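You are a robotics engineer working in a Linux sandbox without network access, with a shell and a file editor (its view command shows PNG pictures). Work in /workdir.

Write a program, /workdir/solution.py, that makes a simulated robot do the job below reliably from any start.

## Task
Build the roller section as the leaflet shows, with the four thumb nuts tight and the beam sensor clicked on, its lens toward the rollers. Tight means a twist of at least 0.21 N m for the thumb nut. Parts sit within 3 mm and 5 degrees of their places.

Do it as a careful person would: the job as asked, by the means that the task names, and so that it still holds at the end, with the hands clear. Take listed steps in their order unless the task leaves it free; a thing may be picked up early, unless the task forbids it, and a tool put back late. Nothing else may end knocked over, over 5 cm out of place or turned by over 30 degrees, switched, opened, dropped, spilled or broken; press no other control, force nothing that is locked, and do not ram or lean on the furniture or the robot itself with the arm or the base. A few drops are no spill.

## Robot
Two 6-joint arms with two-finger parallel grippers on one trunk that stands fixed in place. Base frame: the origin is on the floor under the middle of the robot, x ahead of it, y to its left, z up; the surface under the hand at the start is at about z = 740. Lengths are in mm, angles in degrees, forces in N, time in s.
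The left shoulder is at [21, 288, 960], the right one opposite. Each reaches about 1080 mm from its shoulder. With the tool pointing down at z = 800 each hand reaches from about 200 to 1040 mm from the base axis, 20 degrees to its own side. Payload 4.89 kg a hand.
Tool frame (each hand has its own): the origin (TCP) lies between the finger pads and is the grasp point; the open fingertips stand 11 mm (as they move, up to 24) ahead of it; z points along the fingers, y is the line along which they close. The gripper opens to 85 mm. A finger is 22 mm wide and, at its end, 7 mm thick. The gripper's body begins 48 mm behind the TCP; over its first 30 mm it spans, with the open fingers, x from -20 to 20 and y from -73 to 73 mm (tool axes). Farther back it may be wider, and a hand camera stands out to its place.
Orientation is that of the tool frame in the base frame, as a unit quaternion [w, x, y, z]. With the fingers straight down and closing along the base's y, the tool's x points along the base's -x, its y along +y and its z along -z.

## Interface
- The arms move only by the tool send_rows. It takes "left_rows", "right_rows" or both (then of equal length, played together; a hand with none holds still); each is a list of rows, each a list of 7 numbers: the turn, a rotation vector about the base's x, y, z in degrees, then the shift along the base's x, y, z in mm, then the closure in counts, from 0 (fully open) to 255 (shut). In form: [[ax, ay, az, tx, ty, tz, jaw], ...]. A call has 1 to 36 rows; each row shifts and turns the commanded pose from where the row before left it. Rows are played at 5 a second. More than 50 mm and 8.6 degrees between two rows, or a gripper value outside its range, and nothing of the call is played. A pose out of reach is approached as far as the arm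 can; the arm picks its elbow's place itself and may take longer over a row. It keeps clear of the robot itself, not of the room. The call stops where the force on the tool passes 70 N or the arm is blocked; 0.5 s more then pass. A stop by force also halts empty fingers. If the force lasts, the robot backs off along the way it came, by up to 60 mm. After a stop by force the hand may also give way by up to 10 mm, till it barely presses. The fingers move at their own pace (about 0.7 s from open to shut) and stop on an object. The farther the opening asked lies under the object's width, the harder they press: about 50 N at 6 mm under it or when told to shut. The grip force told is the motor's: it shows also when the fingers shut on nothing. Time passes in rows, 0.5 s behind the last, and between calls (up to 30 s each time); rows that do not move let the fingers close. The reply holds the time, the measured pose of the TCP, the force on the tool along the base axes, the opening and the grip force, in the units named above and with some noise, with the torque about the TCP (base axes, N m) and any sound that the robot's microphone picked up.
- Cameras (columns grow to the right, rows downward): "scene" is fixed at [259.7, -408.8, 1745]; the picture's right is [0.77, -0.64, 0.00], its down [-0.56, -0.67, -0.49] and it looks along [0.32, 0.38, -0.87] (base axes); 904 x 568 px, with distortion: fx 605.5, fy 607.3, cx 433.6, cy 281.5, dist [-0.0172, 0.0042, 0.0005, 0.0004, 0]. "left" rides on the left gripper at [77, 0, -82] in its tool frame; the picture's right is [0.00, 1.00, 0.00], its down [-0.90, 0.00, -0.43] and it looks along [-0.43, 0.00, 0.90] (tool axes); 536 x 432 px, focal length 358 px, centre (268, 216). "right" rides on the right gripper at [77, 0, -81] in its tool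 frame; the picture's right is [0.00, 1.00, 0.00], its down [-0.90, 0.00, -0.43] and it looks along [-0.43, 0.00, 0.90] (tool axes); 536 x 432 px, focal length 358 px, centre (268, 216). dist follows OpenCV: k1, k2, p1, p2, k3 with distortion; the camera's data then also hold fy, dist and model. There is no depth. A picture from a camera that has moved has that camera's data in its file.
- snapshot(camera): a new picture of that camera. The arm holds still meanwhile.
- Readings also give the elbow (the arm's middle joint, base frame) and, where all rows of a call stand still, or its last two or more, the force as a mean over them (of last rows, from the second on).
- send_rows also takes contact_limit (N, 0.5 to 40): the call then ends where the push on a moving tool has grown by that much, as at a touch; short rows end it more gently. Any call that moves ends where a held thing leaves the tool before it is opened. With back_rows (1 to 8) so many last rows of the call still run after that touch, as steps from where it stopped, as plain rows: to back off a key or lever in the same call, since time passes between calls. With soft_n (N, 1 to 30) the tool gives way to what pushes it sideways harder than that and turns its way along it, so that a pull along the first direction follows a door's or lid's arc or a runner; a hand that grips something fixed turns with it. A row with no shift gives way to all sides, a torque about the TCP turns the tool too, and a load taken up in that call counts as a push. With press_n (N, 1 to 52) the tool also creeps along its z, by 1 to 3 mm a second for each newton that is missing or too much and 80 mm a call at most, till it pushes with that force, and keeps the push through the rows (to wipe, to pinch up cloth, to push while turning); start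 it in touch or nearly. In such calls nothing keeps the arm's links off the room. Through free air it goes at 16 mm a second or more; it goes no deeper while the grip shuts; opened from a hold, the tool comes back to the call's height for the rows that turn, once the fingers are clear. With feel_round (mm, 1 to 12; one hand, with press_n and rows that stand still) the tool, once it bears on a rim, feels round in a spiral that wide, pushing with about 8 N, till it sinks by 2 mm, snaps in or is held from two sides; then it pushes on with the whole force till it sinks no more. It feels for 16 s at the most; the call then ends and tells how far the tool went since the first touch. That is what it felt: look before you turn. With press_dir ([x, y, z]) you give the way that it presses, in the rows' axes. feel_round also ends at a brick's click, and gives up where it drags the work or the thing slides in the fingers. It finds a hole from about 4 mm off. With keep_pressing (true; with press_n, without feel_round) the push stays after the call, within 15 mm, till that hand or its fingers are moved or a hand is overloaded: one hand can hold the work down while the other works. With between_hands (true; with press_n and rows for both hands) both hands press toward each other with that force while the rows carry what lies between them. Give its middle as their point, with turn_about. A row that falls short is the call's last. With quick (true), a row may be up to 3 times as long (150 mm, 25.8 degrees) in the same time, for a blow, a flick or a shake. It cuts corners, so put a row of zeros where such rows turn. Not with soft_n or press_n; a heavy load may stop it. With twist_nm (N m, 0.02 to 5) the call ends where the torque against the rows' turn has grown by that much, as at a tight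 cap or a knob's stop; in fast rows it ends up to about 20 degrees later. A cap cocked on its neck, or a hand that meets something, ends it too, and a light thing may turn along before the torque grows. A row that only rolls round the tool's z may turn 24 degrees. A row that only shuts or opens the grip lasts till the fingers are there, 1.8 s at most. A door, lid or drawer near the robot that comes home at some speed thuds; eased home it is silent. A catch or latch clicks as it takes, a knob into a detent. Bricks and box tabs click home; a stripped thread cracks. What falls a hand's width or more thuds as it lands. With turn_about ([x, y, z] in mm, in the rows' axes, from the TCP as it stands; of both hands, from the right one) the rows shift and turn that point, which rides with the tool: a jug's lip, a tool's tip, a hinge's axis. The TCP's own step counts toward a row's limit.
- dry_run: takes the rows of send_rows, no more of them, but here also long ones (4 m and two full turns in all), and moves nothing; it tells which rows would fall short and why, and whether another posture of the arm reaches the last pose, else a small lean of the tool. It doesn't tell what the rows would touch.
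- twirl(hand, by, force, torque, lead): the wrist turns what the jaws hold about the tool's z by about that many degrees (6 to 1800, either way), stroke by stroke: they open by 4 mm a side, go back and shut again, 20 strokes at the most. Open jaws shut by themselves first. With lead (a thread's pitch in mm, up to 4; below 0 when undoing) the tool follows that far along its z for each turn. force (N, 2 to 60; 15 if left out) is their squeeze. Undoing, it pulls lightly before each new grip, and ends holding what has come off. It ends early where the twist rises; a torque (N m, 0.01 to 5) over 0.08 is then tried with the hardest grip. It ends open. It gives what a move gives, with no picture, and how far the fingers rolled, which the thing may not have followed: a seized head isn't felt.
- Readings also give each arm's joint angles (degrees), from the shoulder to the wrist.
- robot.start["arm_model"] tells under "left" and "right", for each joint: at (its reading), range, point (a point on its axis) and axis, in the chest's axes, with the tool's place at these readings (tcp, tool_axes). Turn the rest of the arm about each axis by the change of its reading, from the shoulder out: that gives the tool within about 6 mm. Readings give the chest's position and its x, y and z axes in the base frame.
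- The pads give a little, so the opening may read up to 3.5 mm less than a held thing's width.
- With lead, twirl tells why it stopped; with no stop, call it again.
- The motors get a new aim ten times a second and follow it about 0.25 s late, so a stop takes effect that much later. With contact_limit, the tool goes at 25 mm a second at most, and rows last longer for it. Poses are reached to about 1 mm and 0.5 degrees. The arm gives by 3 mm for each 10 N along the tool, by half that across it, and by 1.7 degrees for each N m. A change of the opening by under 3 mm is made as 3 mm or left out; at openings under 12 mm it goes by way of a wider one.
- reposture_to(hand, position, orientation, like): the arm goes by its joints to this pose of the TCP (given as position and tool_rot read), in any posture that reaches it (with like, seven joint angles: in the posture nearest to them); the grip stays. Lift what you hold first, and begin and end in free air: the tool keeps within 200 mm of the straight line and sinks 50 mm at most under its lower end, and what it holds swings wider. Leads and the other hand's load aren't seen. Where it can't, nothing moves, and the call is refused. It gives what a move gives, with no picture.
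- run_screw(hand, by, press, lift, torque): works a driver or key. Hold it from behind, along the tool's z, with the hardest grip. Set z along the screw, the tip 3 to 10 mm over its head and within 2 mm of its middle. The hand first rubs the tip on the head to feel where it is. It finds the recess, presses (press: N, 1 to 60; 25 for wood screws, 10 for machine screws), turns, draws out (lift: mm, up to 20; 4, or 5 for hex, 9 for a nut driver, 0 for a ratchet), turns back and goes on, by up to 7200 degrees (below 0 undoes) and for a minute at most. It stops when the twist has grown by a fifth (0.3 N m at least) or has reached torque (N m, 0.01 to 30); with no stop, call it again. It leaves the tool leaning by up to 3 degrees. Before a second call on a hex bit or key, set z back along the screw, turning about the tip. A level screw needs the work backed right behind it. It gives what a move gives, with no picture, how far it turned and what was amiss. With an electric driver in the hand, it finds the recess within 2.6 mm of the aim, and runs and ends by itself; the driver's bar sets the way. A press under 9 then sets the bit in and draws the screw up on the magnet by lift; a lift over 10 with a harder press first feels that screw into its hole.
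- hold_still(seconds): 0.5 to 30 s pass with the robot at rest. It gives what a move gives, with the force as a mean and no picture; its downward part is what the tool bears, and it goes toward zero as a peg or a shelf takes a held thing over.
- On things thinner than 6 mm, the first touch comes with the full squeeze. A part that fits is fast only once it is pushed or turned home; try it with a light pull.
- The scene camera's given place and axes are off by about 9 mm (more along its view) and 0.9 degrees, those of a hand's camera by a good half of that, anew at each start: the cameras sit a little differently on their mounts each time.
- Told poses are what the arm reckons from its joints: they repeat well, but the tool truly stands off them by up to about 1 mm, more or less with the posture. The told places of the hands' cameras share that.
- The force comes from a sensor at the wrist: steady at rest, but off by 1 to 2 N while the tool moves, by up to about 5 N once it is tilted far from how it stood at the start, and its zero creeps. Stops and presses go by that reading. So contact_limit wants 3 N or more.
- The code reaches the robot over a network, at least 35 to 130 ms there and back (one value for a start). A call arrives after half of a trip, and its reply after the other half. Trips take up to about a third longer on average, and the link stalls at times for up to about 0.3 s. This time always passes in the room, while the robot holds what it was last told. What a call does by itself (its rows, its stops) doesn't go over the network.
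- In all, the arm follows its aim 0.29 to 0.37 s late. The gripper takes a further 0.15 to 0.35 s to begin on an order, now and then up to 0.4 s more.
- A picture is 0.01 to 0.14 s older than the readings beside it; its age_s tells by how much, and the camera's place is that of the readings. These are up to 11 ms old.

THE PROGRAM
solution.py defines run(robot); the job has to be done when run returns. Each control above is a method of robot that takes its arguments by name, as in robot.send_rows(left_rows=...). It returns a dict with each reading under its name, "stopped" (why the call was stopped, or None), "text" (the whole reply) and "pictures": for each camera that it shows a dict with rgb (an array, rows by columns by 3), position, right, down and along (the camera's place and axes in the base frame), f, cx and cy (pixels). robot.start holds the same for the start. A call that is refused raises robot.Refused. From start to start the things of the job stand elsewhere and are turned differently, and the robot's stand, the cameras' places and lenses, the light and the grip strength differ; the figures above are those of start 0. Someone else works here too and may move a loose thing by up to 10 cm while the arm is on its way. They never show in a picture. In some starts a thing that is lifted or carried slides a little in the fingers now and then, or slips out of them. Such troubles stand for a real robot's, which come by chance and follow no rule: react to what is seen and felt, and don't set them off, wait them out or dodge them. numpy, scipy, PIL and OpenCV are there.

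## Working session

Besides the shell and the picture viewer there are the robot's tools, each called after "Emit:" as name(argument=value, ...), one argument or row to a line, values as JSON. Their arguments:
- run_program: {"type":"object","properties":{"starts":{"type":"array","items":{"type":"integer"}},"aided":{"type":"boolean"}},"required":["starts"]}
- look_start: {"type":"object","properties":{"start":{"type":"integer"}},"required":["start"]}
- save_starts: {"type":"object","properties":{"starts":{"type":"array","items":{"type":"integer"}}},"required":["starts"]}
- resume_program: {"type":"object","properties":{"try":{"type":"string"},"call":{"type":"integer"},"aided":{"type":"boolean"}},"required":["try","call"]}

Start 0 reads:
time_s: 0.0
left_position: [543.2, 139.5, 1055.4]
left_tool_rot: [0.0, 0.0, 1.0, 0.0]
left_contact_force: [0.0, 0.0, 0.0]
left_ft_torque: [0.0, 0.0, 0.0]
left_grip_width: 85.3
left_grip_force: 0.1
left_joint angles: [16.3, 8.0, 0.0, 94.3, 102.3, 90.0, 16.3]
left_elbow: [114.9, 397.1, 1381.1]
right_position: [648.5, -417.8, 1045.3]
right_tool_rot: [0.0, -0.001, 1.0, 0.0]
right_contact_force: [0.0, 0.0, 0.0]
right_ft_torque: [0.0, 0.0, 0.0]
right_grip_width: 85.3
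right_grip_force: 0.1
right_joint angles: [-13.0, 12.3, 0.0, 90.6, 103.0, 90.0, -13.0]
right_elbow: [149.8, -433.9, 1374.8]
chest position: [-0.3, -0.2, 960.0]
chest axes: [[1.0, 0.0, 0.0], [0.0, 1.0, 0.0], [0.0, 0.0, 1.0]]
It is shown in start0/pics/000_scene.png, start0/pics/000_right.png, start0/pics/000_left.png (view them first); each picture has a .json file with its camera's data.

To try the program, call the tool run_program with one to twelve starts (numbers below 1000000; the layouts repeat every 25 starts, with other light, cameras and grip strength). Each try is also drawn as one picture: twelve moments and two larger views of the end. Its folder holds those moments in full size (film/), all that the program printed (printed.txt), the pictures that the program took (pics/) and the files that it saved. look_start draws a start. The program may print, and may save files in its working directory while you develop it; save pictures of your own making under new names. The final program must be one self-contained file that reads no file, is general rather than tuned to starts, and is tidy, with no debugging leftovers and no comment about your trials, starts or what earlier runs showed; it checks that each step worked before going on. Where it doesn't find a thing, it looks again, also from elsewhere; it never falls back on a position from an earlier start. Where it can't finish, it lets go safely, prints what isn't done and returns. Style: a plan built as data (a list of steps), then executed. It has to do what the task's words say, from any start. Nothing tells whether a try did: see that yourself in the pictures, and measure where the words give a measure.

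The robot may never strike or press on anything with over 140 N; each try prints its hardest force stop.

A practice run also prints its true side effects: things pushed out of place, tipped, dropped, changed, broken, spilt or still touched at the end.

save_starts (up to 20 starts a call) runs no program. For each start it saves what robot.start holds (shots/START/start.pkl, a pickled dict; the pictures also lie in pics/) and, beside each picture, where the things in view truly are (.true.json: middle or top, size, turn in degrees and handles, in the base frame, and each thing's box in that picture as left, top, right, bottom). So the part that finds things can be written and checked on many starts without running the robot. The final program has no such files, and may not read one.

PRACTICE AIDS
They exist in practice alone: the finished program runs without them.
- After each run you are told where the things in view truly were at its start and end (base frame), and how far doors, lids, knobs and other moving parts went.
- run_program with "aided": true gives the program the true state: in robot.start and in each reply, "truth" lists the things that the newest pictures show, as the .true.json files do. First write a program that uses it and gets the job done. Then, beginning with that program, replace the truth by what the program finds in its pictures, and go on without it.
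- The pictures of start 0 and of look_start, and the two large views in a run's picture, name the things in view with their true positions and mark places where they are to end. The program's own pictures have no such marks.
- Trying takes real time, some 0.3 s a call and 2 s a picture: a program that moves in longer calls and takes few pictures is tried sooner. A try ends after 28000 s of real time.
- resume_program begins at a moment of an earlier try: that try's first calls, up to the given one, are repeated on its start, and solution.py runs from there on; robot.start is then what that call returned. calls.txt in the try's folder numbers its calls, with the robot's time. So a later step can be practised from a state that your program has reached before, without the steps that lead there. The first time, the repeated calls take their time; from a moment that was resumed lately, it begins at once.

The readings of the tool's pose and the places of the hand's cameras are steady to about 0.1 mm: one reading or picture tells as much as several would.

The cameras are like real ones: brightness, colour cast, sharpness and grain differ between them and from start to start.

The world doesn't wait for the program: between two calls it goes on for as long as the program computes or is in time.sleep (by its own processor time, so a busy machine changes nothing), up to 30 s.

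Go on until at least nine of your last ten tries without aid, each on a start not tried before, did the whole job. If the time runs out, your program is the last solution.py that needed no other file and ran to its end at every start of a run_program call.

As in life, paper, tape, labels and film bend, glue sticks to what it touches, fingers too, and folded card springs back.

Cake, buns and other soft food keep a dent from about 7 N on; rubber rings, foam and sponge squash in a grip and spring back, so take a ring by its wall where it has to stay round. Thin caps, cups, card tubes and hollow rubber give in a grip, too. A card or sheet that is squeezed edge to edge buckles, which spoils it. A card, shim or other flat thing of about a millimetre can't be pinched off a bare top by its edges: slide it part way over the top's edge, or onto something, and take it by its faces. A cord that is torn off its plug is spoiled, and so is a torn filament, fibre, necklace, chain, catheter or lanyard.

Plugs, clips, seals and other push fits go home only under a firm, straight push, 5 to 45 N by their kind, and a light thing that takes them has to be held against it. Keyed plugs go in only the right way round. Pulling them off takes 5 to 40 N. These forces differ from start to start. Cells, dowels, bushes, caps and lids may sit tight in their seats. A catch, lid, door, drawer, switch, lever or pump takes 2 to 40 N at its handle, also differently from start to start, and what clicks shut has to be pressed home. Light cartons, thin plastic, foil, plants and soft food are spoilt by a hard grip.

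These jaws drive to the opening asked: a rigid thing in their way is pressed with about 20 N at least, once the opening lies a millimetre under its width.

```bash
cd /workdir; ls -laR . | head -50; for f in start0/pics/*.json; do echo $f; cat $f; echo; done; nproc; free -g; python3 -V
```

```text
.:
total 16
drwxr-xr-x  4 agent agent 4096 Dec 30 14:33 .
drwxr-xr-x 22 root  root  4096 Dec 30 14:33 ..
drwxr-xr-x  2 agent agent 4096 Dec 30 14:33 pics
drwxr-xr-x  3 agent agent 4096 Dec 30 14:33 start0

./pics:
total 8
drwxr-xr-x 2 agent agent 4096 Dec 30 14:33 .
drwxr-xr-x 4 agent agent 4096 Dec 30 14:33 ..

./start0:
total 12
drwxr-xr-x 3 agent agent 4096 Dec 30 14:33 .
drwxr-xr-x 4 agent agent 4096 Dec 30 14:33 ..
drwxr-xr-x 2 agent agent 4096 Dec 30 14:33 pics

./start0/pics:
total 1536
drwxr-xr-x 2 agent agent   4096 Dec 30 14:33 .
drwxr-xr-x 3 agent agent   4096 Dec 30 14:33 ..
-rw-r--r-- 1 agent agent    193 Jan  1  1970 000_left.json
-rw-r--r-- 1 agent agent 328015 Jan  1  1970 000_left.png
-rw-r--r-- 1 agent agent    192 Jan  1  1970 000_right.json
-rw-r--r-- 1 agent agent 347875 Jan  1  1970 000_right.png
-rw-r--r-- 1 agent agent    274 Jan  1  1970 000_scene.json
-rw-r--r-- 1 agent agent 868577 Jan  1  1970 000_scene.png
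start0/pics/000_left.json
{"position": [465.2, 138.1, 1136.1], "right": [-0.0023, 1.0, 0.0007], "down": [0.9024, 0.0018, 0.4309], "along": [0.4309, 0.0016, -0.9024], "f": 357.5, "cx": 268.0, "cy": 216.0, "age_s": 0.038}
start0/pics/000_right.json
{"position": [571.8, -417.2, 1126.6], "right": [-0.0029, 1.0, 0.001], "down": [0.9026, 0.0022, 0.4306], "along": [0.4306, 0.0022, -0.9026], "f": 357.5, "cx": 268.0, "cy": 216.0, "age_s": 0.05}
start0/pics/000_scene.json
{"position": [259.7, -408.8, 1745.0], "right": [0.7657, -0.6432, 0.0], "down": [-0.5594, -0.6659, -0.4937], "along": [0.3175, 0.378, -0.8696], "f": 605.5, "cx": 433.6, "cy": 281.5, "fy": 607.3, "dist": [-0.0172, 0.0042, 0.0005, 0.0004, 0], "model": "radial", "age_s": 0.037}
2
               total        used        free      shared  buff/cache   available
Mem:               3           0           3           0           0           3
Swap:              0           0           0
Python 3.13.15
```

View /workdir/start0/pics/000_scene.png

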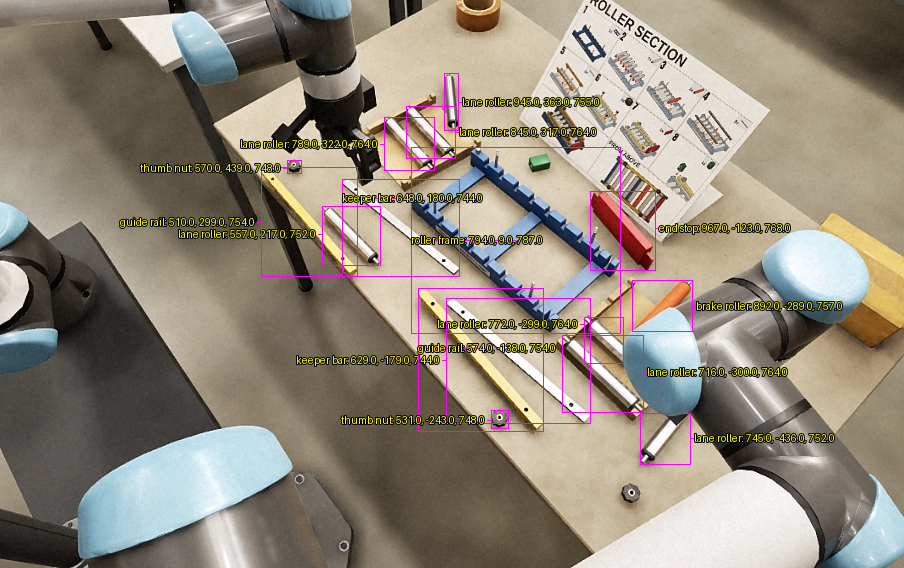

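View /workdir/start0/pics/000_right.png

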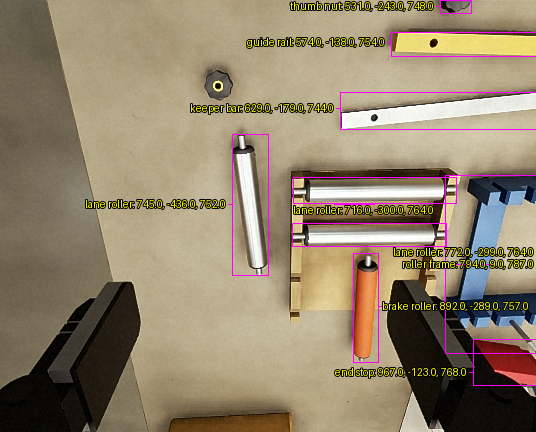

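View /workdir/start0/pics/000_left.png

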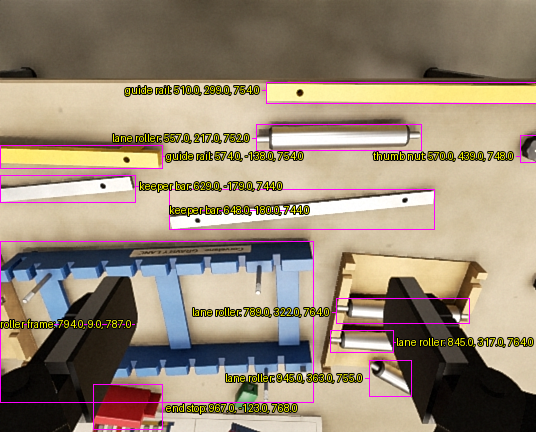

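Emit:
save_starts(
  starts=[0,1,2,3,4,5,6,7,8,9,10,11,12,13,14,15,16,17,18,19],
)

```text
shots/0: start.pkl, pics/000_scene.true.json, pics/000_right.true.json, pics/000_left.true.json
shots/1: start.pkl, pics/000_scene.true.json, pics/000_right.true.json, pics/000_left.true.json
shots/2: start.pkl, pics/000_scene.true.json, pics/000_right.true.json, pics/000_left.true.json
shots/3: start.pkl, pics/000_scene.true.json, pics/000_right.true.json, pics/000_left.true.json
shots/4: start.pkl, pics/000_scene.true.json, pics/000_right.true.json, pics/000_left.true.json
shots/5: start.pkl, pics/000_scene.true.json, pics/000_right.true.json, pics/000_left.true.json
shots/6: start.pkl, pics/000_scene.true.json, pics/000_right.true.json, pics/000_left.true.json
shots/7: start.pkl, pics/000_scene.true.json, pics/000_right.true.json, pics/000_left.true.json
shots/8: start.pkl, pics/000_scene.true.json, pics/000_right.true.json, pics/000_left.true.json
shots/9: start.pkl, pics/000_scene.true.json, pics/000_right.true.json, pics/000_left.true.json
shots/10: start.pkl, pics/000_scene.true.json, pics/000_right.true.json, pics/000_left.true.json
shots/11: start.pkl, pics/000_scene.true.json, pics/000_right.true.json, pics/000_left.true.json
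shots/12: start.pkl, pics/000_scene.true.json, pics/000_right.true.json, pics/000_left.true.json
shots/13: start.pkl, pics/000_scene.true.json, pics/000_right.true.json, pics/000_left.true.json
shots/14: start.pkl, pics/000_scene.true.json, pics/000_right.true.json, pics/000_left.true.json
shots/15: start.pkl, pics/000_scene.true.json, pics/000_right.true.json, pics/000_left.true.json
shots/16: start.pkl, pics/000_scene.true.json, pics/000_right.true.json, pics/000_left.true.json
shots/17: start.pkl, pics/000_scene.true.json, pics/000_right.true.json, pics/000_left.true.json
shots/18: start.pkl, pics/000_scene.true.json, pics/000_right.true.json, pics/000_left.true.json
shots/19: start.pkl, pics/000_scene.true.json, pics/000_right.true.json, pics/000_left.true.json
```

Emit:
look_start(
  start=1,
)

```text
time_s: 0.0
left_position: [555.2, 76.5, 1070.8]
left_tool_rot: [0.0, 0.0, 1.0, 0.0]
left_contact_force: [0.0, 0.0, 0.0]
left_ft_torque: [0.0, 0.0, 0.0]
left_grip_width: 85.3
left_grip_force: 0.1
left_joint angles: [21.9, 13.7, 0.0, 85.1, 98.8, 90.0, 21.9]
left_elbow: [151.0, 376.0, 1373.0]
right_position: [603.5, -418.2, 1015.7]
right_tool_rot: [0.0, 0.0, 1.0, 0.0]
right_contact_force: [0.0, 0.0, 0.0]
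right_ft_torque: [0.0, 0.0, 0.0]
right_grip_width: 85.3
right_grip_force: 0.1
right_joint angles: [-14.1, 7.4, 0.0, 101.0, 108.4, 90.0, -14.1]
right_elbow: [115.0, -427.2, 1380.8]
chest position: [0.0, -0.0, 959.9]
chest axes: [[1.0, 0.0, 0.0], [0.0, 1.0, 0.0], [0.0, 0.0, 1.0]]
pictures: runs/002_start1/pics/000_scene.png, runs/002_start1/pics/000_right.png, runs/002_start1/pics/000_left.png
```

```bash
cd /workdir; ls -R shots/0 runs; for f in shots/0/pics/*.true.json; do echo $f; cat $f; echo; done; python3 -c "
import pickle
d=pickle.load(open('shots/0/start.pkl','rb'))
for k,v in d.items():
    if k!='pictures': print(k,':',v)
for k,v in d['pictures'].items(): print(k,{a:(b if a!='rgb' else b.shape) for a,b in v.items()})
"
```

```text
runs:
002_start1

runs/002_start1:
pics

runs/002_start1/pics:
000_left.json
000_left.png
000_right.json
000_right.png
000_scene.json
000_scene.png

shots/0:
pics
start.pkl

shots/0/pics:
000_left.json
000_left.png
000_left.true.json
000_right.json
000_right.png
000_right.true.json
000_scene.json
000_scene.png
000_scene.true.json
shots/0/pics/000_left.true.json
{"time_s": 0.0, "things": [{"name": "roller frame", "centre": [794.0, 9.0, 787.0], "size": [380.0, 185.0, 95.0], "yaw": -87.0, "tilt": 0, "foot_top_z": [740.0, 835.0], "box": [0, 241, 313, 402]}, {"name": "lane roller", "centre": [789.0, 322.0, 764.0], "size": [178.0, 25.0, 25.0], "yaw": -95.0, "tilt": 0, "foot_top_z": [752.0, 776.0], "box": [336, 298, 469, 323]}, {"name": "lane roller", "centre": [845.0, 317.0, 764.0], "size": [178.0, 25.0, 25.0], "yaw": -95.0, "tilt": 0, "foot_top_z": [752.0, 776.0], "box": [330, 330, 393, 352]}, {"name": "lane roller", "centre": [945.0, 363.0, 755.0], "size": [178.0, 25.0, 25.0], "yaw": 53.0, "tilt": 4, "foot_top_z": [739.0, 772.0], "box":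 [369, 360, 411, 396]}, {"name": "lane roller", "centre": [557.0, 217.0, 752.0], "size": [178.0, 25.0, 25.0], "yaw": 92.0, "tilt": 0, "foot_top_z": [740.0, 765.0], "box": [256, 124, 421, 150]}, {"name": "lane roller", "centre": [772.0, -299.0, 764.0], "size": [178.0, 25.0, 25.0], "yaw": -89.0, "tilt": 0, "foot_top_z": [752.0, 776.0]}, {"name": "brake roller", "centre": [892.0, -289.0, 757.0], "size": [178.0, 25.0, 25.0], "yaw": 3.0, "tilt": 0, "foot_top_z": [745.0, 770.0]}, {"name": "lane roller", "centre": [745.0, -436.0, 752.0], "size": [178.0, 25.0, 25.0], "yaw": 5.0, "tilt": 0, "foot_top_z": [740.0, 765.0]}, {"name": "lane roller", "centre": [716.0, -300.0, 764.0], "size": [178.0, 25.0, 25.0], "yaw": -89.0, "tilt": 0, "foot_top_z": [752.0, 776.0]}, {"name": "keeper bar", "centre": [648.0, 180.0, 744.0], "size": [320.0, 16.0, 8.0], "yaw": -84.0, "tilt": 0, "foot_top_z": [740.0, 748.0], "box": [169, 189, 434, 229]}, {"name": "guide rail", "centre": [510.0, 299.0, 754.0], "size": [320.0, 16.0, 28.0], "yaw": -90.0, "tilt": 0, "foot_top_z": [740.0, 768.0], "box": [266, 82, 536, 103]}, {"name": "keeper bar", "centre": [629.0, -179.0, 744.0], "size": [320.0, 16.0, 8.0], "yaw": 96.0, "tilt": 0, "foot_top_z": [740.0, 748.0], "box": [0, 175, 135, 202]}, {"name": "guide rail", "centre": [574.0, -138.0, 754.0], "size": [320.0, 16.0, 28.0], "yaw": -92.0, "tilt": 0, "foot_top_z": [740.0, 768.0], "box": [0, 145, 162, 168]}, {"name": "end stop", "centre": [967.0, -123.0, 768.0], "size": [18.0, 182.0, 56.0], "yaw": -11.0, "tilt": 0, "foot_top_z": [740.0, 796.0], "box": [93, 384, 162, 429]}, {"name": "thumb nut", "centre": [570.0, 439.0, 748.0], "size": [28.0, 28.0, 16.0], "yaw": -86.0, "tilt": 0, "foot_top_z": [740.0, 756.0], "box": [520, 135, 536, 162]}, {"name": "thumb nut", "centre":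 [531.0, -243.0, 748.0], "size": [28.0, 28.0, 16.0], "yaw": 178.0, "tilt": 0, "foot_top_z": [740.0, 756.0]}]}
shots/0/pics/000_right.true.json
{"time_s": 0.0, "things": [{"name": "roller frame", "centre": [794.0, 9.0, 787.0], "size": [380.0, 185.0, 95.0], "yaw": -87.0, "tilt": 0, "foot_top_z": [740.0, 835.0], "box": [445, 175, 536, 353]}, {"name": "lane roller", "centre": [789.0, 322.0, 764.0], "size": [178.0, 25.0, 25.0], "yaw": -95.0, "tilt": 0, "foot_top_z": [752.0, 776.0]}, {"name": "lane roller", "centre": [845.0, 317.0, 764.0], "size": [178.0, 25.0, 25.0], "yaw": -95.0, "tilt": 0, "foot_top_z": [752.0, 776.0]}, {"name": "lane roller", "centre": [945.0, 363.0, 755.0], "size": [178.0, 25.0, 25.0], "yaw": 53.0, "tilt": 4, "foot_top_z": [739.0, 772.0]}, {"name": "lane roller", "centre": [557.0, 217.0, 752.0], "size": [178.0, 25.0, 25.0], "yaw": 92.0, "tilt": 0, "foot_top_z": [740.0, 765.0]}, {"name": "lane roller", "centre": [772.0, -299.0, 764.0], "size": [178.0, 25.0, 25.0], "yaw": -89.0, "tilt": 0, "foot_top_z": [752.0, 776.0], "box": [292, 223, 446, 246]}, {"name": "brake roller", "centre": [892.0, -289.0, 757.0], "size": [178.0, 25.0, 25.0], "yaw": 3.0, "tilt": 0, "foot_top_z": [745.0, 770.0], "box": [353, 253, 378, 362]}, {"name": "lane roller", "centre": [745.0, -436.0, 752.0], "size": [178.0, 25.0, 25.0], "yaw": 5.0, "tilt": 0, "foot_top_z": [740.0, 765.0], "box": [232, 134, 268, 275]}, {"name": "lane roller", "centre": [716.0, -300.0, 764.0], "size": [178.0, 25.0, 25.0], "yaw": -89.0, "tilt": 0, "foot_top_z": [752.0, 776.0], "box": [293, 177, 456, 203]}, {"name": "keeper bar", "centre": [648.0, 180.0, 744.0], "size": [320.0, 16.0, 8.0], "yaw": -84.0, "tilt": 0, "foot_top_z": [740.0, 748.0]}, {"name": "guide rail", "centre": [510.0, 299.0, 754.0], "size": [320.0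, 16.0, 28.0], "yaw": -90.0, "tilt": 0, "foot_top_z": [740.0, 768.0]}, {"name": "keeper bar", "centre": [629.0, -179.0, 744.0], "size": [320.0, 16.0, 8.0], "yaw": 96.0, "tilt": 0, "foot_top_z": [740.0, 748.0], "box": [340, 92, 536, 129]}, {"name": "guide rail", "centre": [574.0, -138.0, 754.0], "size": [320.0, 16.0, 28.0], "yaw": -92.0, "tilt": 0, "foot_top_z": [740.0, 768.0], "box": [391, 32, 536, 56]}, {"name": "end stop", "centre": [967.0, -123.0, 768.0], "size": [18.0, 182.0, 56.0], "yaw": -11.0, "tilt": 0, "foot_top_z": [740.0, 796.0], "box": [473, 339, 536, 385]}, {"name": "thumb nut", "centre": [570.0, 439.0, 748.0], "size": [28.0, 28.0, 16.0], "yaw": -86.0, "tilt": 0, "foot_top_z": [740.0, 756.0]}, {"name": "thumb nut", "centre": [531.0, -243.0, 748.0], "size": [28.0, 28.0, 16.0], "yaw": 178.0, "tilt": 0, "foot_top_z": [740.0, 756.0], "box": [440, 0, 471, 13]}]}
shots/0/pics/000_scene.true.json
{"time_s": 0.0, "things": [{"name": "roller frame", "centre": [794.0, 9.0, 787.0], "size": [380.0, 185.0, 95.0], "yaw": -87.0, "tilt": 0, "foot_top_z": [740.0, 835.0], "box": [411, 147, 620, 333]}, {"name": "lane roller", "centre": [789.0, 322.0, 764.0], "size": [178.0, 25.0, 25.0], "yaw": -95.0, "tilt": 0, "foot_top_z": [752.0, 776.0], "box": [384, 117, 434, 170]}, {"name": "lane roller", "centre": [845.0, 317.0, 764.0], "size": [178.0, 25.0, 25.0], "yaw": -95.0, "tilt": 0, "foot_top_z": [752.0, 776.0], "box": [406, 106, 455, 158]}, {"name": "lane roller", "centre": [945.0, 363.0, 755.0], "size": [178.0, 25.0, 25.0], "yaw": 53.0, "tilt": 4, "foot_top_z": [739.0, 772.0], "box": [444, 73, 458, 130]}, {"name": "lane roller", "centre": [557.0, 217.0, 752.0], "size": [178.0, 25.0, 25.0], "yaw": 92.0, "tilt": 0, "foot_top_z": [740.0, 765.0], "box": [322, 206, 380, 265]}, {"name":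 "lane roller", "centre": [772.0, -299.0, 764.0], "size": [178.0, 25.0, 25.0], "yaw": -89.0, "tilt": 0, "foot_top_z": [752.0, 776.0], "box": [584, 317, 623, 363]}, {"name": "brake roller", "centre": [892.0, -289.0, 757.0], "size": [178.0, 25.0, 25.0], "yaw": 3.0, "tilt": 0, "foot_top_z": [745.0, 770.0], "box": [632, 280, 692, 331]}, {"name": "lane roller", "centre": [745.0, -436.0, 752.0], "size": [178.0, 25.0, 25.0], "yaw": 5.0, "tilt": 0, "foot_top_z": [740.0, 765.0], "box": [640, 413, 690, 464]}, {"name": "lane roller", "centre": [716.0, -300.0, 764.0], "size": [178.0, 25.0, 25.0], "yaw": -89.0, "tilt": 0, "foot_top_z": [752.0, 776.0], "box": [562, 335, 643, 412]}, {"name": "keeper bar", "centre": [648.0, 180.0, 744.0], "size": [320.0, 16.0, 8.0], "yaw": -84.0, "tilt": 0, "foot_top_z": [740.0, 748.0], "box": [342, 179, 459, 276]}, {"name": "guide rail", "centre": [510.0, 299.0, 754.0], "size": [320.0, 16.0, 28.0], "yaw": -90.0, "tilt": 0, "foot_top_z": [740.0, 768.0], "box": [261, 167, 357, 276]}, {"name": "keeper bar", "centre": [629.0, -179.0, 744.0], "size": [320.0, 16.0, 8.0], "yaw": 96.0, "tilt": 0, "foot_top_z": [740.0, 748.0], "box": [446, 298, 590, 423]}, {"name": "guide rail", "centre": [574.0, -138.0, 754.0], "size": [320.0, 16.0, 28.0], "yaw": -92.0, "tilt": 0, "foot_top_z": [740.0, 768.0], "box": [418, 288, 543, 431]}, {"name": "end stop", "centre": [967.0, -123.0, 768.0], "size": [18.0, 182.0, 56.0], "yaw": -11.0, "tilt": 0, "foot_top_z": [740.0, 796.0], "box": [590, 191, 655, 270]}, {"name": "thumb nut", "centre": [570.0, 439.0, 748.0], "size": [28.0, 28.0, 16.0], "yaw": -86.0, "tilt": 0, "foot_top_z": [740.0, 756.0], "box": [287, 160, 301, 173]}, {"name": "thumb nut", "centre": [531.0, -243.0, 748.0], "size": [28.0, 28.0, 16.0], "yaw": 178.0, "tilt": 0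, "foot_top_z": [740.0, 756.0], "box": [491, 410, 508, 428]}]}
stopped : None
text : time_s: 0.0
left_position: [543.2, 139.5, 1055.4]
left_tool_rot: [0.0, 0.0, 1.0, 0.0]
left_contact_force: [0.0, 0.0, 0.0]
left_ft_torque: [0.0, 0.0, 0.0]
left_grip_width: 85.3
left_grip_force: 0.1
left_joint angles: [16.3, 8.0, 0.0, 94.3, 102.3, 90.0, 16.3]
left_elbow: [114.9, 397.1, 1381.1]
right_position: [648.5, -417.8, 1045.3]
right_tool_rot: [0.0, -0.001, 1.0, 0.0]
right_contact_force: [0.0, 0.0, 0.0]
right_ft_torque: [0.0, 0.0, 0.0]
right_grip_width: 85.3
right_grip_force: 0.1
right_joint angles: [-13.0, 12.3, 0.0, 90.6, 103.0, 90.0, -13.0]
right_elbow: [149.8, -433.9, 1374.8]
chest position: [-0.3, -0.2, 960.0]
chest axes: [[1.0, 0.0, 0.0], [0.0, 1.0, 0.0], [0.0, 0.0, 1.0]]
time_s : 0.0
left_position : [543.2, 139.5, 1055.4]
left_tool_rot : [0.0, 0.0, 1.0, 0.0]
left_contact_force : [0.0, 0.0, 0.0]
left_ft_torque : [0.0, 0.0, 0.0]
left_grip_width : 85.3
left_grip_force : 0.1
left_joint angles : [16.3, 8.0, 0.0, 94.3, 102.3, 90.0, 16.3]
left_elbow : [114.9, 397.1, 1381.1]
right_position : [648.5, -417.8, 1045.3]
right_tool_rot : [0.0, -0.001, 1.0, 0.0]
right_contact_force : [0.0, 0.0, 0.0]
right_ft_torque : [0.0, 0.0, 0.0]
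right_grip_width : 85.3
right_grip_force : 0.1
right_joint angles : [-13.0, 12.3, 0.0, 90.6, 103.0, 90.0, -13.0]
right_elbow : [149.8, -433.9, 1374.8]
chest position : [-0.3, -0.2, 960.0]
chest axes : [[1.0, 0.0, 0.0], [0.0, 1.0, 0.0], [0.0, 0.0, 1.0]]
arm_model : {'left': {'at': [16.26, 8.0, 0.0, 94.3, 102.34, 90.03, 16.31], 'range': [[-170.0, 170.0], [-95.0, 112.0], [0.0, 0.0], [2.0, 164.0], [-66.0, 273.0], [-170.0, 170.0], [-175.0, 175.0]], 'point': [[60.0, 420.0, 0.0], [21.4, 287.5, 0.0], [21.4, 287.5, 0.0], [114.8, 396.7, 420.9], [482.5, 289.4, 337.3], [446.9, 167.5, 337.3], [543.0, 139.5, 237.4]], 'axis': [[0.0, 0.0, -1.0], [0.2801, 0.96, 0.0], [0.0, 0.0, 0.0], [0.2801, 0.96, 0.0], [-0.2801, -0.96, 0.0], [0.96, -0.2801, 0.0005], [-0.0007, -0.0003, 1.0]], 'slides': [False, False, False, False, False, False, False], 'tcp': [543.1, 139.6, 95.3], 'tool_axes': [[-1.0, -0.0007, -0.0007], [-0.0007, 1.0, 0.0003], [0.0007, 0.0003, -1.0]]}, 'right': {'at': [-12.96, 12.34, 0.0, 90.6, 102.97, 89.96, -13.03], 'range': [[-170.0, 170.0], [-95.0, 112.0], [0.0, 0.0], [2.0, 164.0], [-66.0, 273.0], [-170.0, 170.0], [-175.0, 175.0]], 'point': [[60.0, -420.0, 0.0], [91.0, -285.5, 0.0], [91.0, -285.5, 0.0], [150.1, -433.6, 415.2], [522.4, -519.2, 327.4], [550.9, -395.5, 327.4], [648.4, -417.9, 227.4]], 'axis': [[0.0, 0.0, 1.0], [0.2243, 0.9745, 0.0], [0.0, 0.0, 0.0], [0.2243, 0.9745, 0.0], [-0.2243, -0.9745, 0.0], [-0.9745, 0.2243, -0.0004], [0.0005, 0.0005, -1.0]], 'slides': [False, False, False, False, False, False, False], 'tcp': [648.5, -417.8, 85.4], 'tool_axes': [[-1.0, -0.0011, -0.0005], [-0.0011, 1.0, 0.0005], [0.0005, 0.0005, -1.0]]}}
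scene {'position': array([ 259.7, -408.8, 1745. ]), 'right': array([ 0.7657, -0.6432,  0.    ]), 'down': array([-0.5594, -0.6659, -0.4937]), 'along': array([ 0.3175,  0.378 , -0.8696]), 'f': 605.5, 'cx': 433.6, 'cy': 281.5, 'fy': 607.3, 'dist': array([-0.0172,  0.0042,  0.0005,  0.0004,  0.    ]), 'model': 'radial', 'age_s': 0.037, 'rgb': (568, 904, 3)}
right {'position': array([ 571.8, -417.2, 1126.6]), 'right': array([-0.0029,  1.    ,  0.001 ]), 'down': array([0.9026, 0.0022, 0.4306]), 'along': array([ 0.4306,  0.0022, -0.9026]), 'f': 357.5, 'cx': 268.0, 'cy': 216.0, 'age_s': 0.05, 'rgb': (432, 536, 3)}
left {'position': array([ 465.2,  138.1, 1136.1]), 'right': array([-2.3e-03,  1.0e+00,  7.0e-04]), 'down': array([0.9024, 0.0018, 0.4309]), 'along': array([ 0.4309,  0.0016, -0.9024]), 'f': 357.5, 'cx': 268.0, 'cy': 216.0, 'age_s': 0.038, 'rgb': (432, 536, 3)}
```

View /workdir/runs/002_start1/pics/000_scene.png

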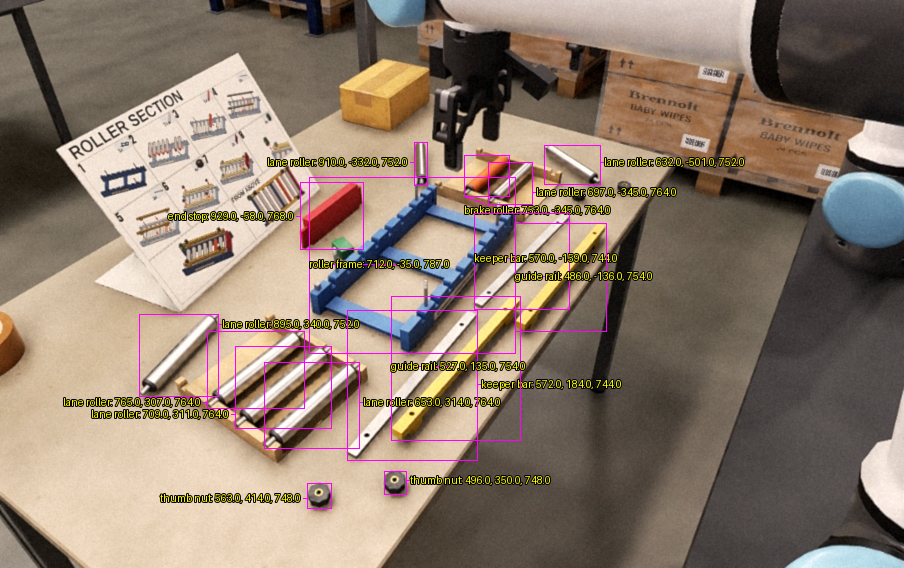

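```bash
cd /workdir; mkdir -p dev view; cat > dev/sheet.py <<'E'
import sys, cv2, numpy as np
def sheet(files, out, cols=3, scale=1.0, labels=None):
    ims=[]
    for i,f in enumerate(files):
        im=cv2.imread(f) if isinstance(f,str) else f
        im=cv2.resize(im,None,fx=scale,fy=scale,interpolation=cv2.INTER_AREA if scale<1 else cv2.INTER_CUBIC)
        cv2.putText(im,labels[i] if labels else (f[-28:] if isinstance(f,str) else str(i)),(4,14),0,0.45,(0,255,255),1)
        ims.append(im)
    h=max(i.shape[0] for i in ims); w=max(i.shape[1] for i in ims)
    rows=(len(ims)+cols-1)//cols
    S=np.zeros((rows*h,cols*w,3),np.uint8)
    for k,im in enumerate(ims):
        S[(k//cols)*h:(k//cols)*h+im.shape[0],(k%cols)*w:(k%cols)*w+im.shape[1]]=im
    cv2.imwrite(out,S)
if __name__=='__main__':
    sheet(sys.argv[4:],sys.argv[1],int(sys.argv[2]),float(sys.argv[3]))
E
python3 dev/sheet.py view/a.png 3 0.7 shots/{2,3,4,5,6,7,8,9,10}/pics/000_scene.png
python3 - <<'E'
import json,pickle
for s in range(20):
    d=pickle.load(open(f'shots/{s}/start.pkl','rb'))
    t=json.load(open(f'shots/{s}/pics/000_scene.true.json'))['things']
    sc=d['pictures']['scene']
    fr=[x for x in t if x['name']=='roller frame'][0]
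    print(s,'cam',sc['position'],sc['rgb'].shape,sc['f'],'hand',d['pictures']['left']['rgb'].shape,d['pictures']['left']['f'],d['pictures']['right']['f'],'frame',fr['centre'],fr['size'],fr['yaw'],fr['foot_top_z'], len(t), d['left_position'],d['right_position'], d['chest position'])
E
```

```text
0 cam [ 259.7 -408.8 1745. ] (568, 904, 3) 605.5 hand (432, 536, 3) 357.5 357.5 frame [794.0, 9.0, 787.0] [380.0, 185.0, 95.0] -87.0 [740.0, 835.0] 16 [543.2, 139.5, 1055.4] [648.5, -417.8, 1045.3] [-0.3, -0.2, 960.0]
1 cam [ 184.2  719.2 1451.5] (568, 904, 3) 660.9 hand (432, 536, 3) 357.5 357.5 frame [712.0, -35.0, 787.0] [380.0, 185.0, 95.0] -87.0 [740.0, 835.0] 16 [555.2, 76.5, 1070.8] [603.5, -418.2, 1015.7] [0.0, -0.0, 959.9]
2 cam [ 182.  1384.1 1965.9] (568, 904, 3) 771.1 hand (432, 536, 3) 357.5 357.5 frame [765.0, 85.0, 787.0] [380.0, 185.0, 95.0] -90.0 [740.0, 835.0] 16 [626.4, 267.6, 1041.3] [636.2, -401.3, 1039.5] [-0.1, -0.0, 960.0]
3 cam [ 570.8  916.4 1470.8] (568, 904, 3) 634.1 hand (432, 536, 3) 357.5 357.5 frame [763.0, 58.0, 787.0] [380.0, 185.0, 95.0] -88.0 [740.0, 835.0] 16 [675.2, 299.7, 1071.2] [628.4, -259.6, 1019.6] [0.1, 0.1, 959.9]
4 cam [ 214.5  656.8 1472.8] (568, 904, 3) 612.0 hand (432, 536, 3) 357.5 357.5 frame [749.0, -91.0, 787.0] [380.0, 185.0, 95.0] -97.0 [740.0, 835.0] 16 [473.8, 15.1, 1098.8] [574.5, -396.4, 1117.6] [0.0, 0.2, 960.0]
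5 cam [ 263.7  825.5 1492.9] (568, 904, 3) 637.3 hand (432, 536, 3) 357.5 357.5 frame [788.0, 68.0, 787.0] [380.0, 185.0, 95.0] -88.0 [740.0, 835.0] 16 [526.4, 192.4, 1093.5] [657.9, -291.5, 1094.0] [0.2, -0.2, 960.1]
6 cam [-267.1 1198.4 1841.2] (568, 904, 3) 771.1 hand (432, 536, 3) 357.5 357.5 frame [791.0, 38.0, 787.0] [380.0, 185.0, 95.0] -84.0 [740.0, 835.0] 16 [632.9, 211.4, 1088.1] [641.9, -298.1, 1040.2] [-0.1, 0.0, 959.9]
7 cam [ 576.9 -705.6 1621.2] (568, 904, 3) 584.2 hand (432, 536, 3) 357.5 357.5 frame [864.0, 21.0, 787.0] [380.0, 185.0, 95.0] -85.0 [740.0, 835.0] 16 [530.7, 182.0, 1022.4] [578.6, -271.3, 1019.0] [-0.0, -0.0, 959.9]
8 cam [ -96.5  726.9 2305.5] (568, 904, 3) 771.1 hand (432, 536, 3) 357.5 357.5 frame [776.0, 39.0, 787.0] [380.0, 185.0, 95.0] -91.0 [740.0, 835.0] 16 [587.8, 285.9, 1013.6] [616.6, -262.6, 1064.6] [0.1, 0.1, 960.0]
9 cam [ -54.6 1349.8 1775.3] (568, 904, 3) 771.1 hand (432, 536, 3) 357.5 357.5 frame [765.0, 34.0, 787.0] [380.0, 185.0, 95.0] -91.0 [740.0, 835.0] 16 [513.0, 226.3, 1055.9] [644.1, -379.4, 1020.3] [-0.1, 0.1, 959.9]
10 cam [ 607.3 -769.1 1551.6] (568, 904, 3) 558.9 hand (432, 536, 3) 357.5 357.5 frame [725.0, -25.0, 787.0] [380.0, 185.0, 95.0] -90.0 [740.0, 835.0] 16 [548.5, 114.4, 1088.2] [567.2, -350.7, 1078.5] [-0.1, -0.0, 960.0]
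11 cam [ 384.1  731.8 1485. ] (568, 904, 3) 571.5 hand (432, 536, 3) 357.5 357.5 frame [852.0, -38.0, 787.0] [380.0, 185.0, 95.0] -86.0 [740.0, 835.0] 16 [573.5, 183.3, 1094.7] [510.6, -316.0, 1058.3] [0.0, 0.1, 959.8]
12 cam [ 150.6 -350.7 1707.7] (568, 904, 3) 708.4 hand (432, 536, 3) 357.5 357.5 frame [725.0, 25.0, 787.0] [380.0, 185.0, 95.0] -90.0 [740.0, 835.0] 16 [601.6, 125.0, 1050.0] [677.3, -335.9, 1032.1] [-0.0, 0.1, 959.9]
13 cam [  322.3 -1215.6  2148.7] (568, 904, 3) 771.1 hand (432, 536, 3) 357.5 357.5 frame [714.0, 12.0, 787.0] [380.0, 185.0, 95.0] -95.0 [740.0, 835.0] 16 [553.0, 92.1, 1029.9] [567.2, -421.8, 1064.5] [0.1, -0.1, 960.0]
14 cam [  43.8 1015.3 2243. ] (568, 904, 3) 771.1 hand (432, 536, 3) 357.5 357.5 frame [780.0, 22.0, 787.0] [380.0, 185.0, 95.0] -94.0 [740.0, 835.0] 16 [591.8, 186.8, 1049.0] [554.7, -261.1, 1101.8] [0.1, 0.1, 960.0]
15 cam [ 345.5  721.7 1531.3] (568, 904, 3) 623.3 hand (432, 536, 3) 357.5 357.5 frame [840.0, 31.0, 787.0] [380.0, 185.0, 95.0] -96.0 [740.0, 835.0] 16 [534.7, 167.9, 1088.4] [631.9, -283.9, 1014.1] [0.0, -0.2, 960.1]
16 cam [ 459.1 1114.4 1744. ] (568, 904, 3) 755.0 hand (432, 536, 3) 357.5 357.5 frame [880.0, 79.0, 787.0] [380.0, 185.0, 95.0] -89.0 [740.0, 835.0] 16 [528.7, 185.8, 1060.3] [497.4, -258.0, 1090.1] [0.1, -0.2, 959.9]
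17 cam [ 202.5  688.8 1524.3] (568, 904, 3) 644.9 hand (432, 536, 3) 357.5 357.5 frame [774.0, 41.0, 787.0] [380.0, 185.0, 95.0] -90.0 [740.0, 835.0] 16 [540.6, 147.8, 1111.8] [667.4, -404.2, 1105.3] [0.1, -0.0, 959.8]
18 cam [  509.2 -1217.8  2207.2] (568, 904, 3) 771.1 hand (432, 536, 3) 357.5 357.5 frame [830.0, -27.0, 787.0] [380.0, 185.0, 95.0] -90.0 [740.0, 835.0] 16 [545.2, 132.8, 1031.5] [643.9, -337.8, 1033.6] [-0.2, 0.1, 960.1]
19 cam [ 592.2 -103.1 1879.6] (568, 904, 3) 551.9 hand (432, 536, 3) 357.5 357.5 frame [822.0, 132.0, 787.0] [380.0, 185.0, 95.0] -90.0 [740.0, 835.0] 16 [653.1, 314.4, 1063.2] [631.4, -242.7, 1118.2] [0.0, 0.0, 959.9]
```

View /workdir/view/a.png

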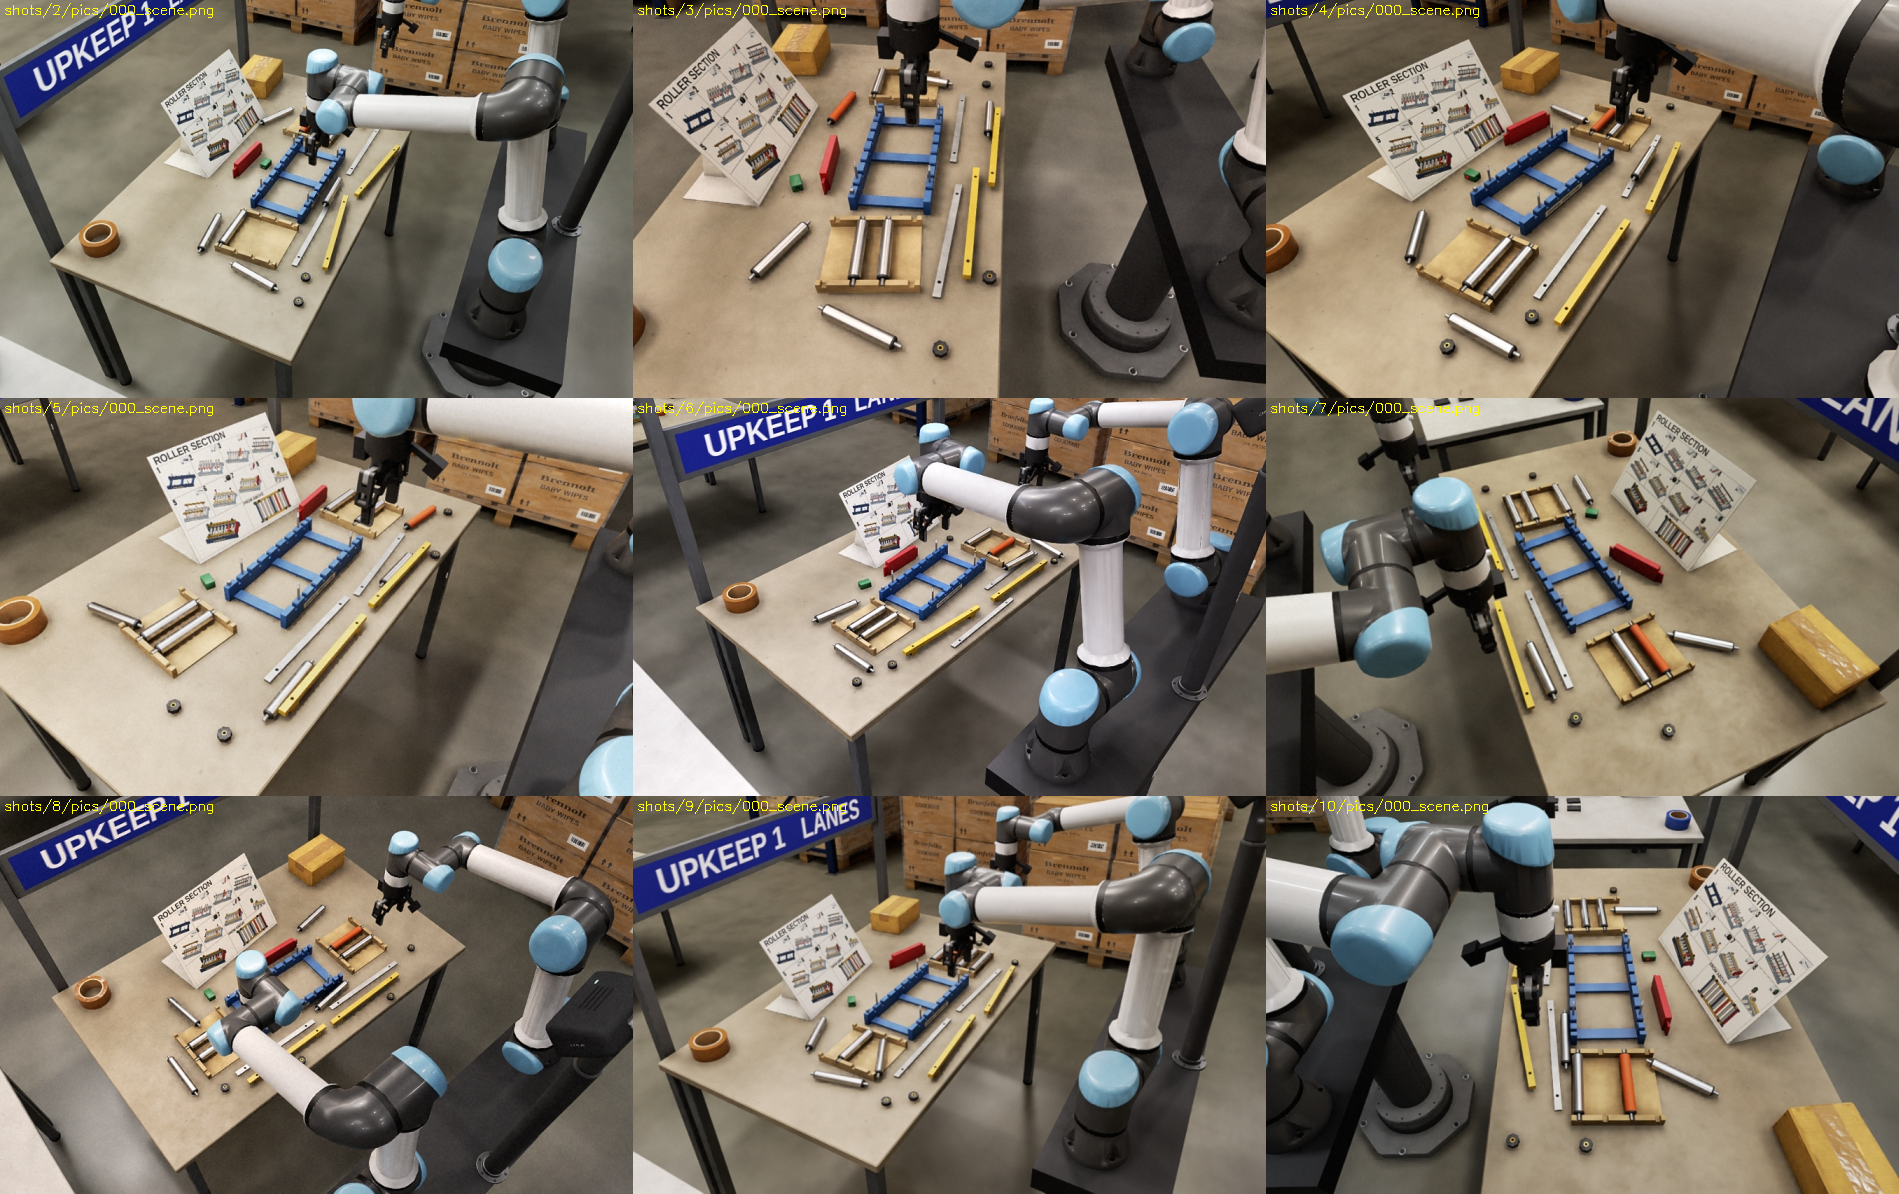

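```bash
cd /workdir; cat > dev/geo.py <<'E'
import json, pickle, numpy as np, cv2
def loadcam(path):
    c=json.load(open(path.replace('.png','.json')))
    for k in ('position','right','down','along'): c[k]=np.array(c[k],float)
    c['rgb']=cv2.imread(path)[:,:,::-1].copy()
    return c
def ray(c,u,v):
    d=c['along']+c['right']*(u-c['cx'])/c['f']+c['down']*(v-c['cy'])/c.get('fy',c['f'])
    return d/np.linalg.norm(d)
def onplane(c,u,v,z):
    d=ray(c,u,v); return c['position']+d*(z-c['position'][2])/d[2]
def proj(c,P):
    q=np.asarray(P,float)-c['position']
    z=q@c['along']
    return np.stack([c['cx']+c['f']*(q@c['right'])/z, c['cy']+c.get('fy',c['f'])*(q@c['down'])/z],-1)
E
cd dev; python3 - <<'E'
from geo import *
c=loadcam('../shots/0/pics/000_scene.png')
print(onplane(c,520,120,740),onplane(c,688,240,740), onplane(c,723,217,740))
for u,v in [(215,122),(595,553),(455,0)]: print(onplane(c,u,v,740))
E
cd ..; python3 - <<'E'
import cv2
im=cv2.imread('shots/0/pics/000_scene.png')[0:260,500:790]
cv2.imwrite('view/a.png',cv2.resize(im,None,fx=4,fy=4,interpolation=cv2.INTER_CUBIC))
E
```

```text
[1043.10931461  221.85749765  740.        ] [1074.21364584 -224.52196915  740.        ] [1173.34019205 -235.0144463   740.        ]
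[515.02425953 657.54498941 740.        ]
[ 509.9711885  -492.81495935  740.        ]
[1206.82746388  632.54680606  740.        ]
```

View /workdir/view/a.png

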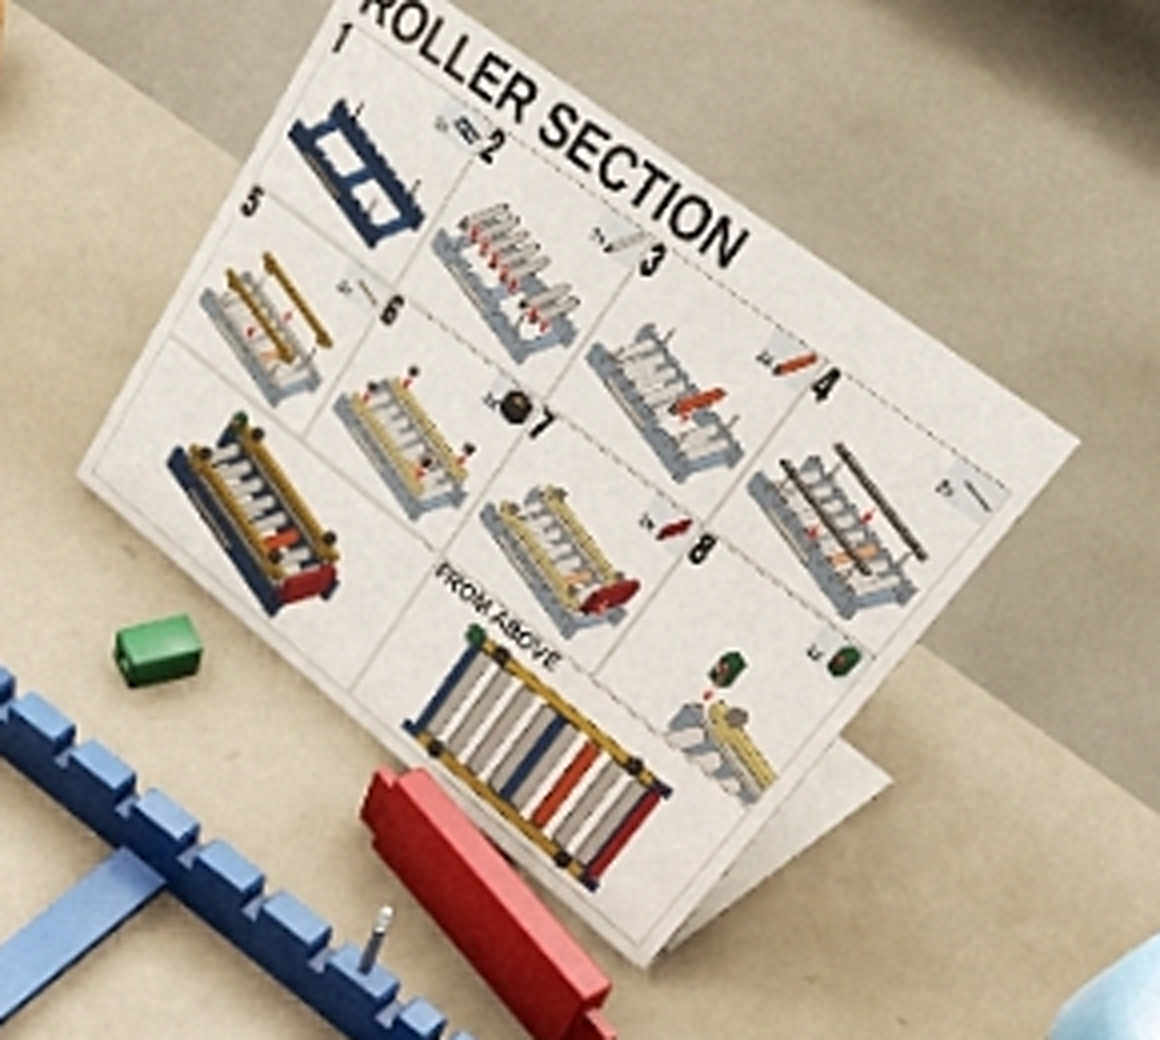

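```bash
cd /workdir; cat > dev/xbase.py <<'E'
import math, json, pickle
import numpy as np, cv2
from scipy.spatial.transform import Rotation as Rot

def quat_to_rot(q):
    return Rot.from_quat([q[1], q[2], q[3], q[0]]).as_matrix()
def rz(a): return Rot.from_euler('z', a, degrees=True).as_matrix()
def ry(a): return Rot.from_euler('y', a, degrees=True).as_matrix()
def rx(a): return Rot.from_euler('x', a, degrees=True).as_matrix()
DOWN = np.diag([-1., 1., -1.])
def down(yaw=0., pitch=0., roll=0.):
    return rz(yaw) @ ry(-pitch) @ rx(roll) @ DOWN
CAM = np.array([77., 0, -82.])
class X:
    def __init__(s, robot):
        s.r = robot; s.last = robot.start; s.jaw = {'left': 0, 'right': 0}; s.n = 0
    def pose(s, h):
        return np.array(s.last[h + '_position'], float), quat_to_rot(s.last[h + '_tool_rot'])
    def rows(s, h, p, R=None, jaw=None, step=45., astep=8.):
        p0, R0 = s.pose(h)
        R = R0 if R is None else R
        rv = Rot.from_matrix(R @ R0.T).as_rotvec(degrees=True)
        d = np.asarray(p, float) - p0
        n = max(1, int(math.ceil(max(np.linalg.norm(d) / step, np.linalg.norm(rv) / astep))))
        if jaw is not None: s.jaw[h] = jaw
        return [[*map(float, rv / n), *map(float, d / n), s.jaw[h]]] * n
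    def send(s, h, rows, **k):
        for i in range(0, len(rows), 36):
            s.last = s.r.send_rows(**{h + '_rows': rows[i:i + 36]}, **k)
            if s.last['stopped']:
                print('stopped', s.last['stopped']); break
        return s.last
    def go(s, h, p, R=None, jaw=None, step=45., astep=8., **k):
        r = s.send(h, s.rows(h, p, R, jaw, step, astep), **k)
        pp, RR = s.pose(h)
        print('go', h, np.round(p, 1), '->', pp, 't', r['time_s'], 'F', r[h + '_contact_force'], 'w', r[h+'_grip_width'], list(r.get('pictures', {})))
        return r
    def cam_to(s, h, c, R, **k):
        return s.go(h, np.asarray(c, float) - R @ CAM, R, **k)
    def snap(s, cam, name=None):
        r = s.r.snapshot(camera=cam)
        s.n += 1
        if s.n==1: print(r['text'], list(r))
        return r['pictures'][cam]
E
cat > dev/x1.py <<'E'

def run(robot):
    x = X(robot)
    r = x.go('right', [560, -520, 1100], down(0))
    print(r['text'])
    for c, pitch in [([740, 0, 1130], 35), ([900, 110, 1060], 35), ([900, -90, 1060], 35), ([920, -100, 960], 30), ([900, 110, 960], 30)]:
        x.cam_to('left', c, down(0, pitch)); x.snap('left')
    x.cam_to('left', [760, 100, 1150], down(0, 0))
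    for c, pitch in [([794, 9, 1180], -25), ([794, 130, 1000], -25), ([794, -120, 1000], -25), ([700, 130, 960], 0), ([700, -120, 960], 0)]:
        x.cam_to('left', c, down(0, pitch)); x.snap('left')
E
cat dev/xbase.py dev/x1.py > solution.py
```

```text
(no output)
```

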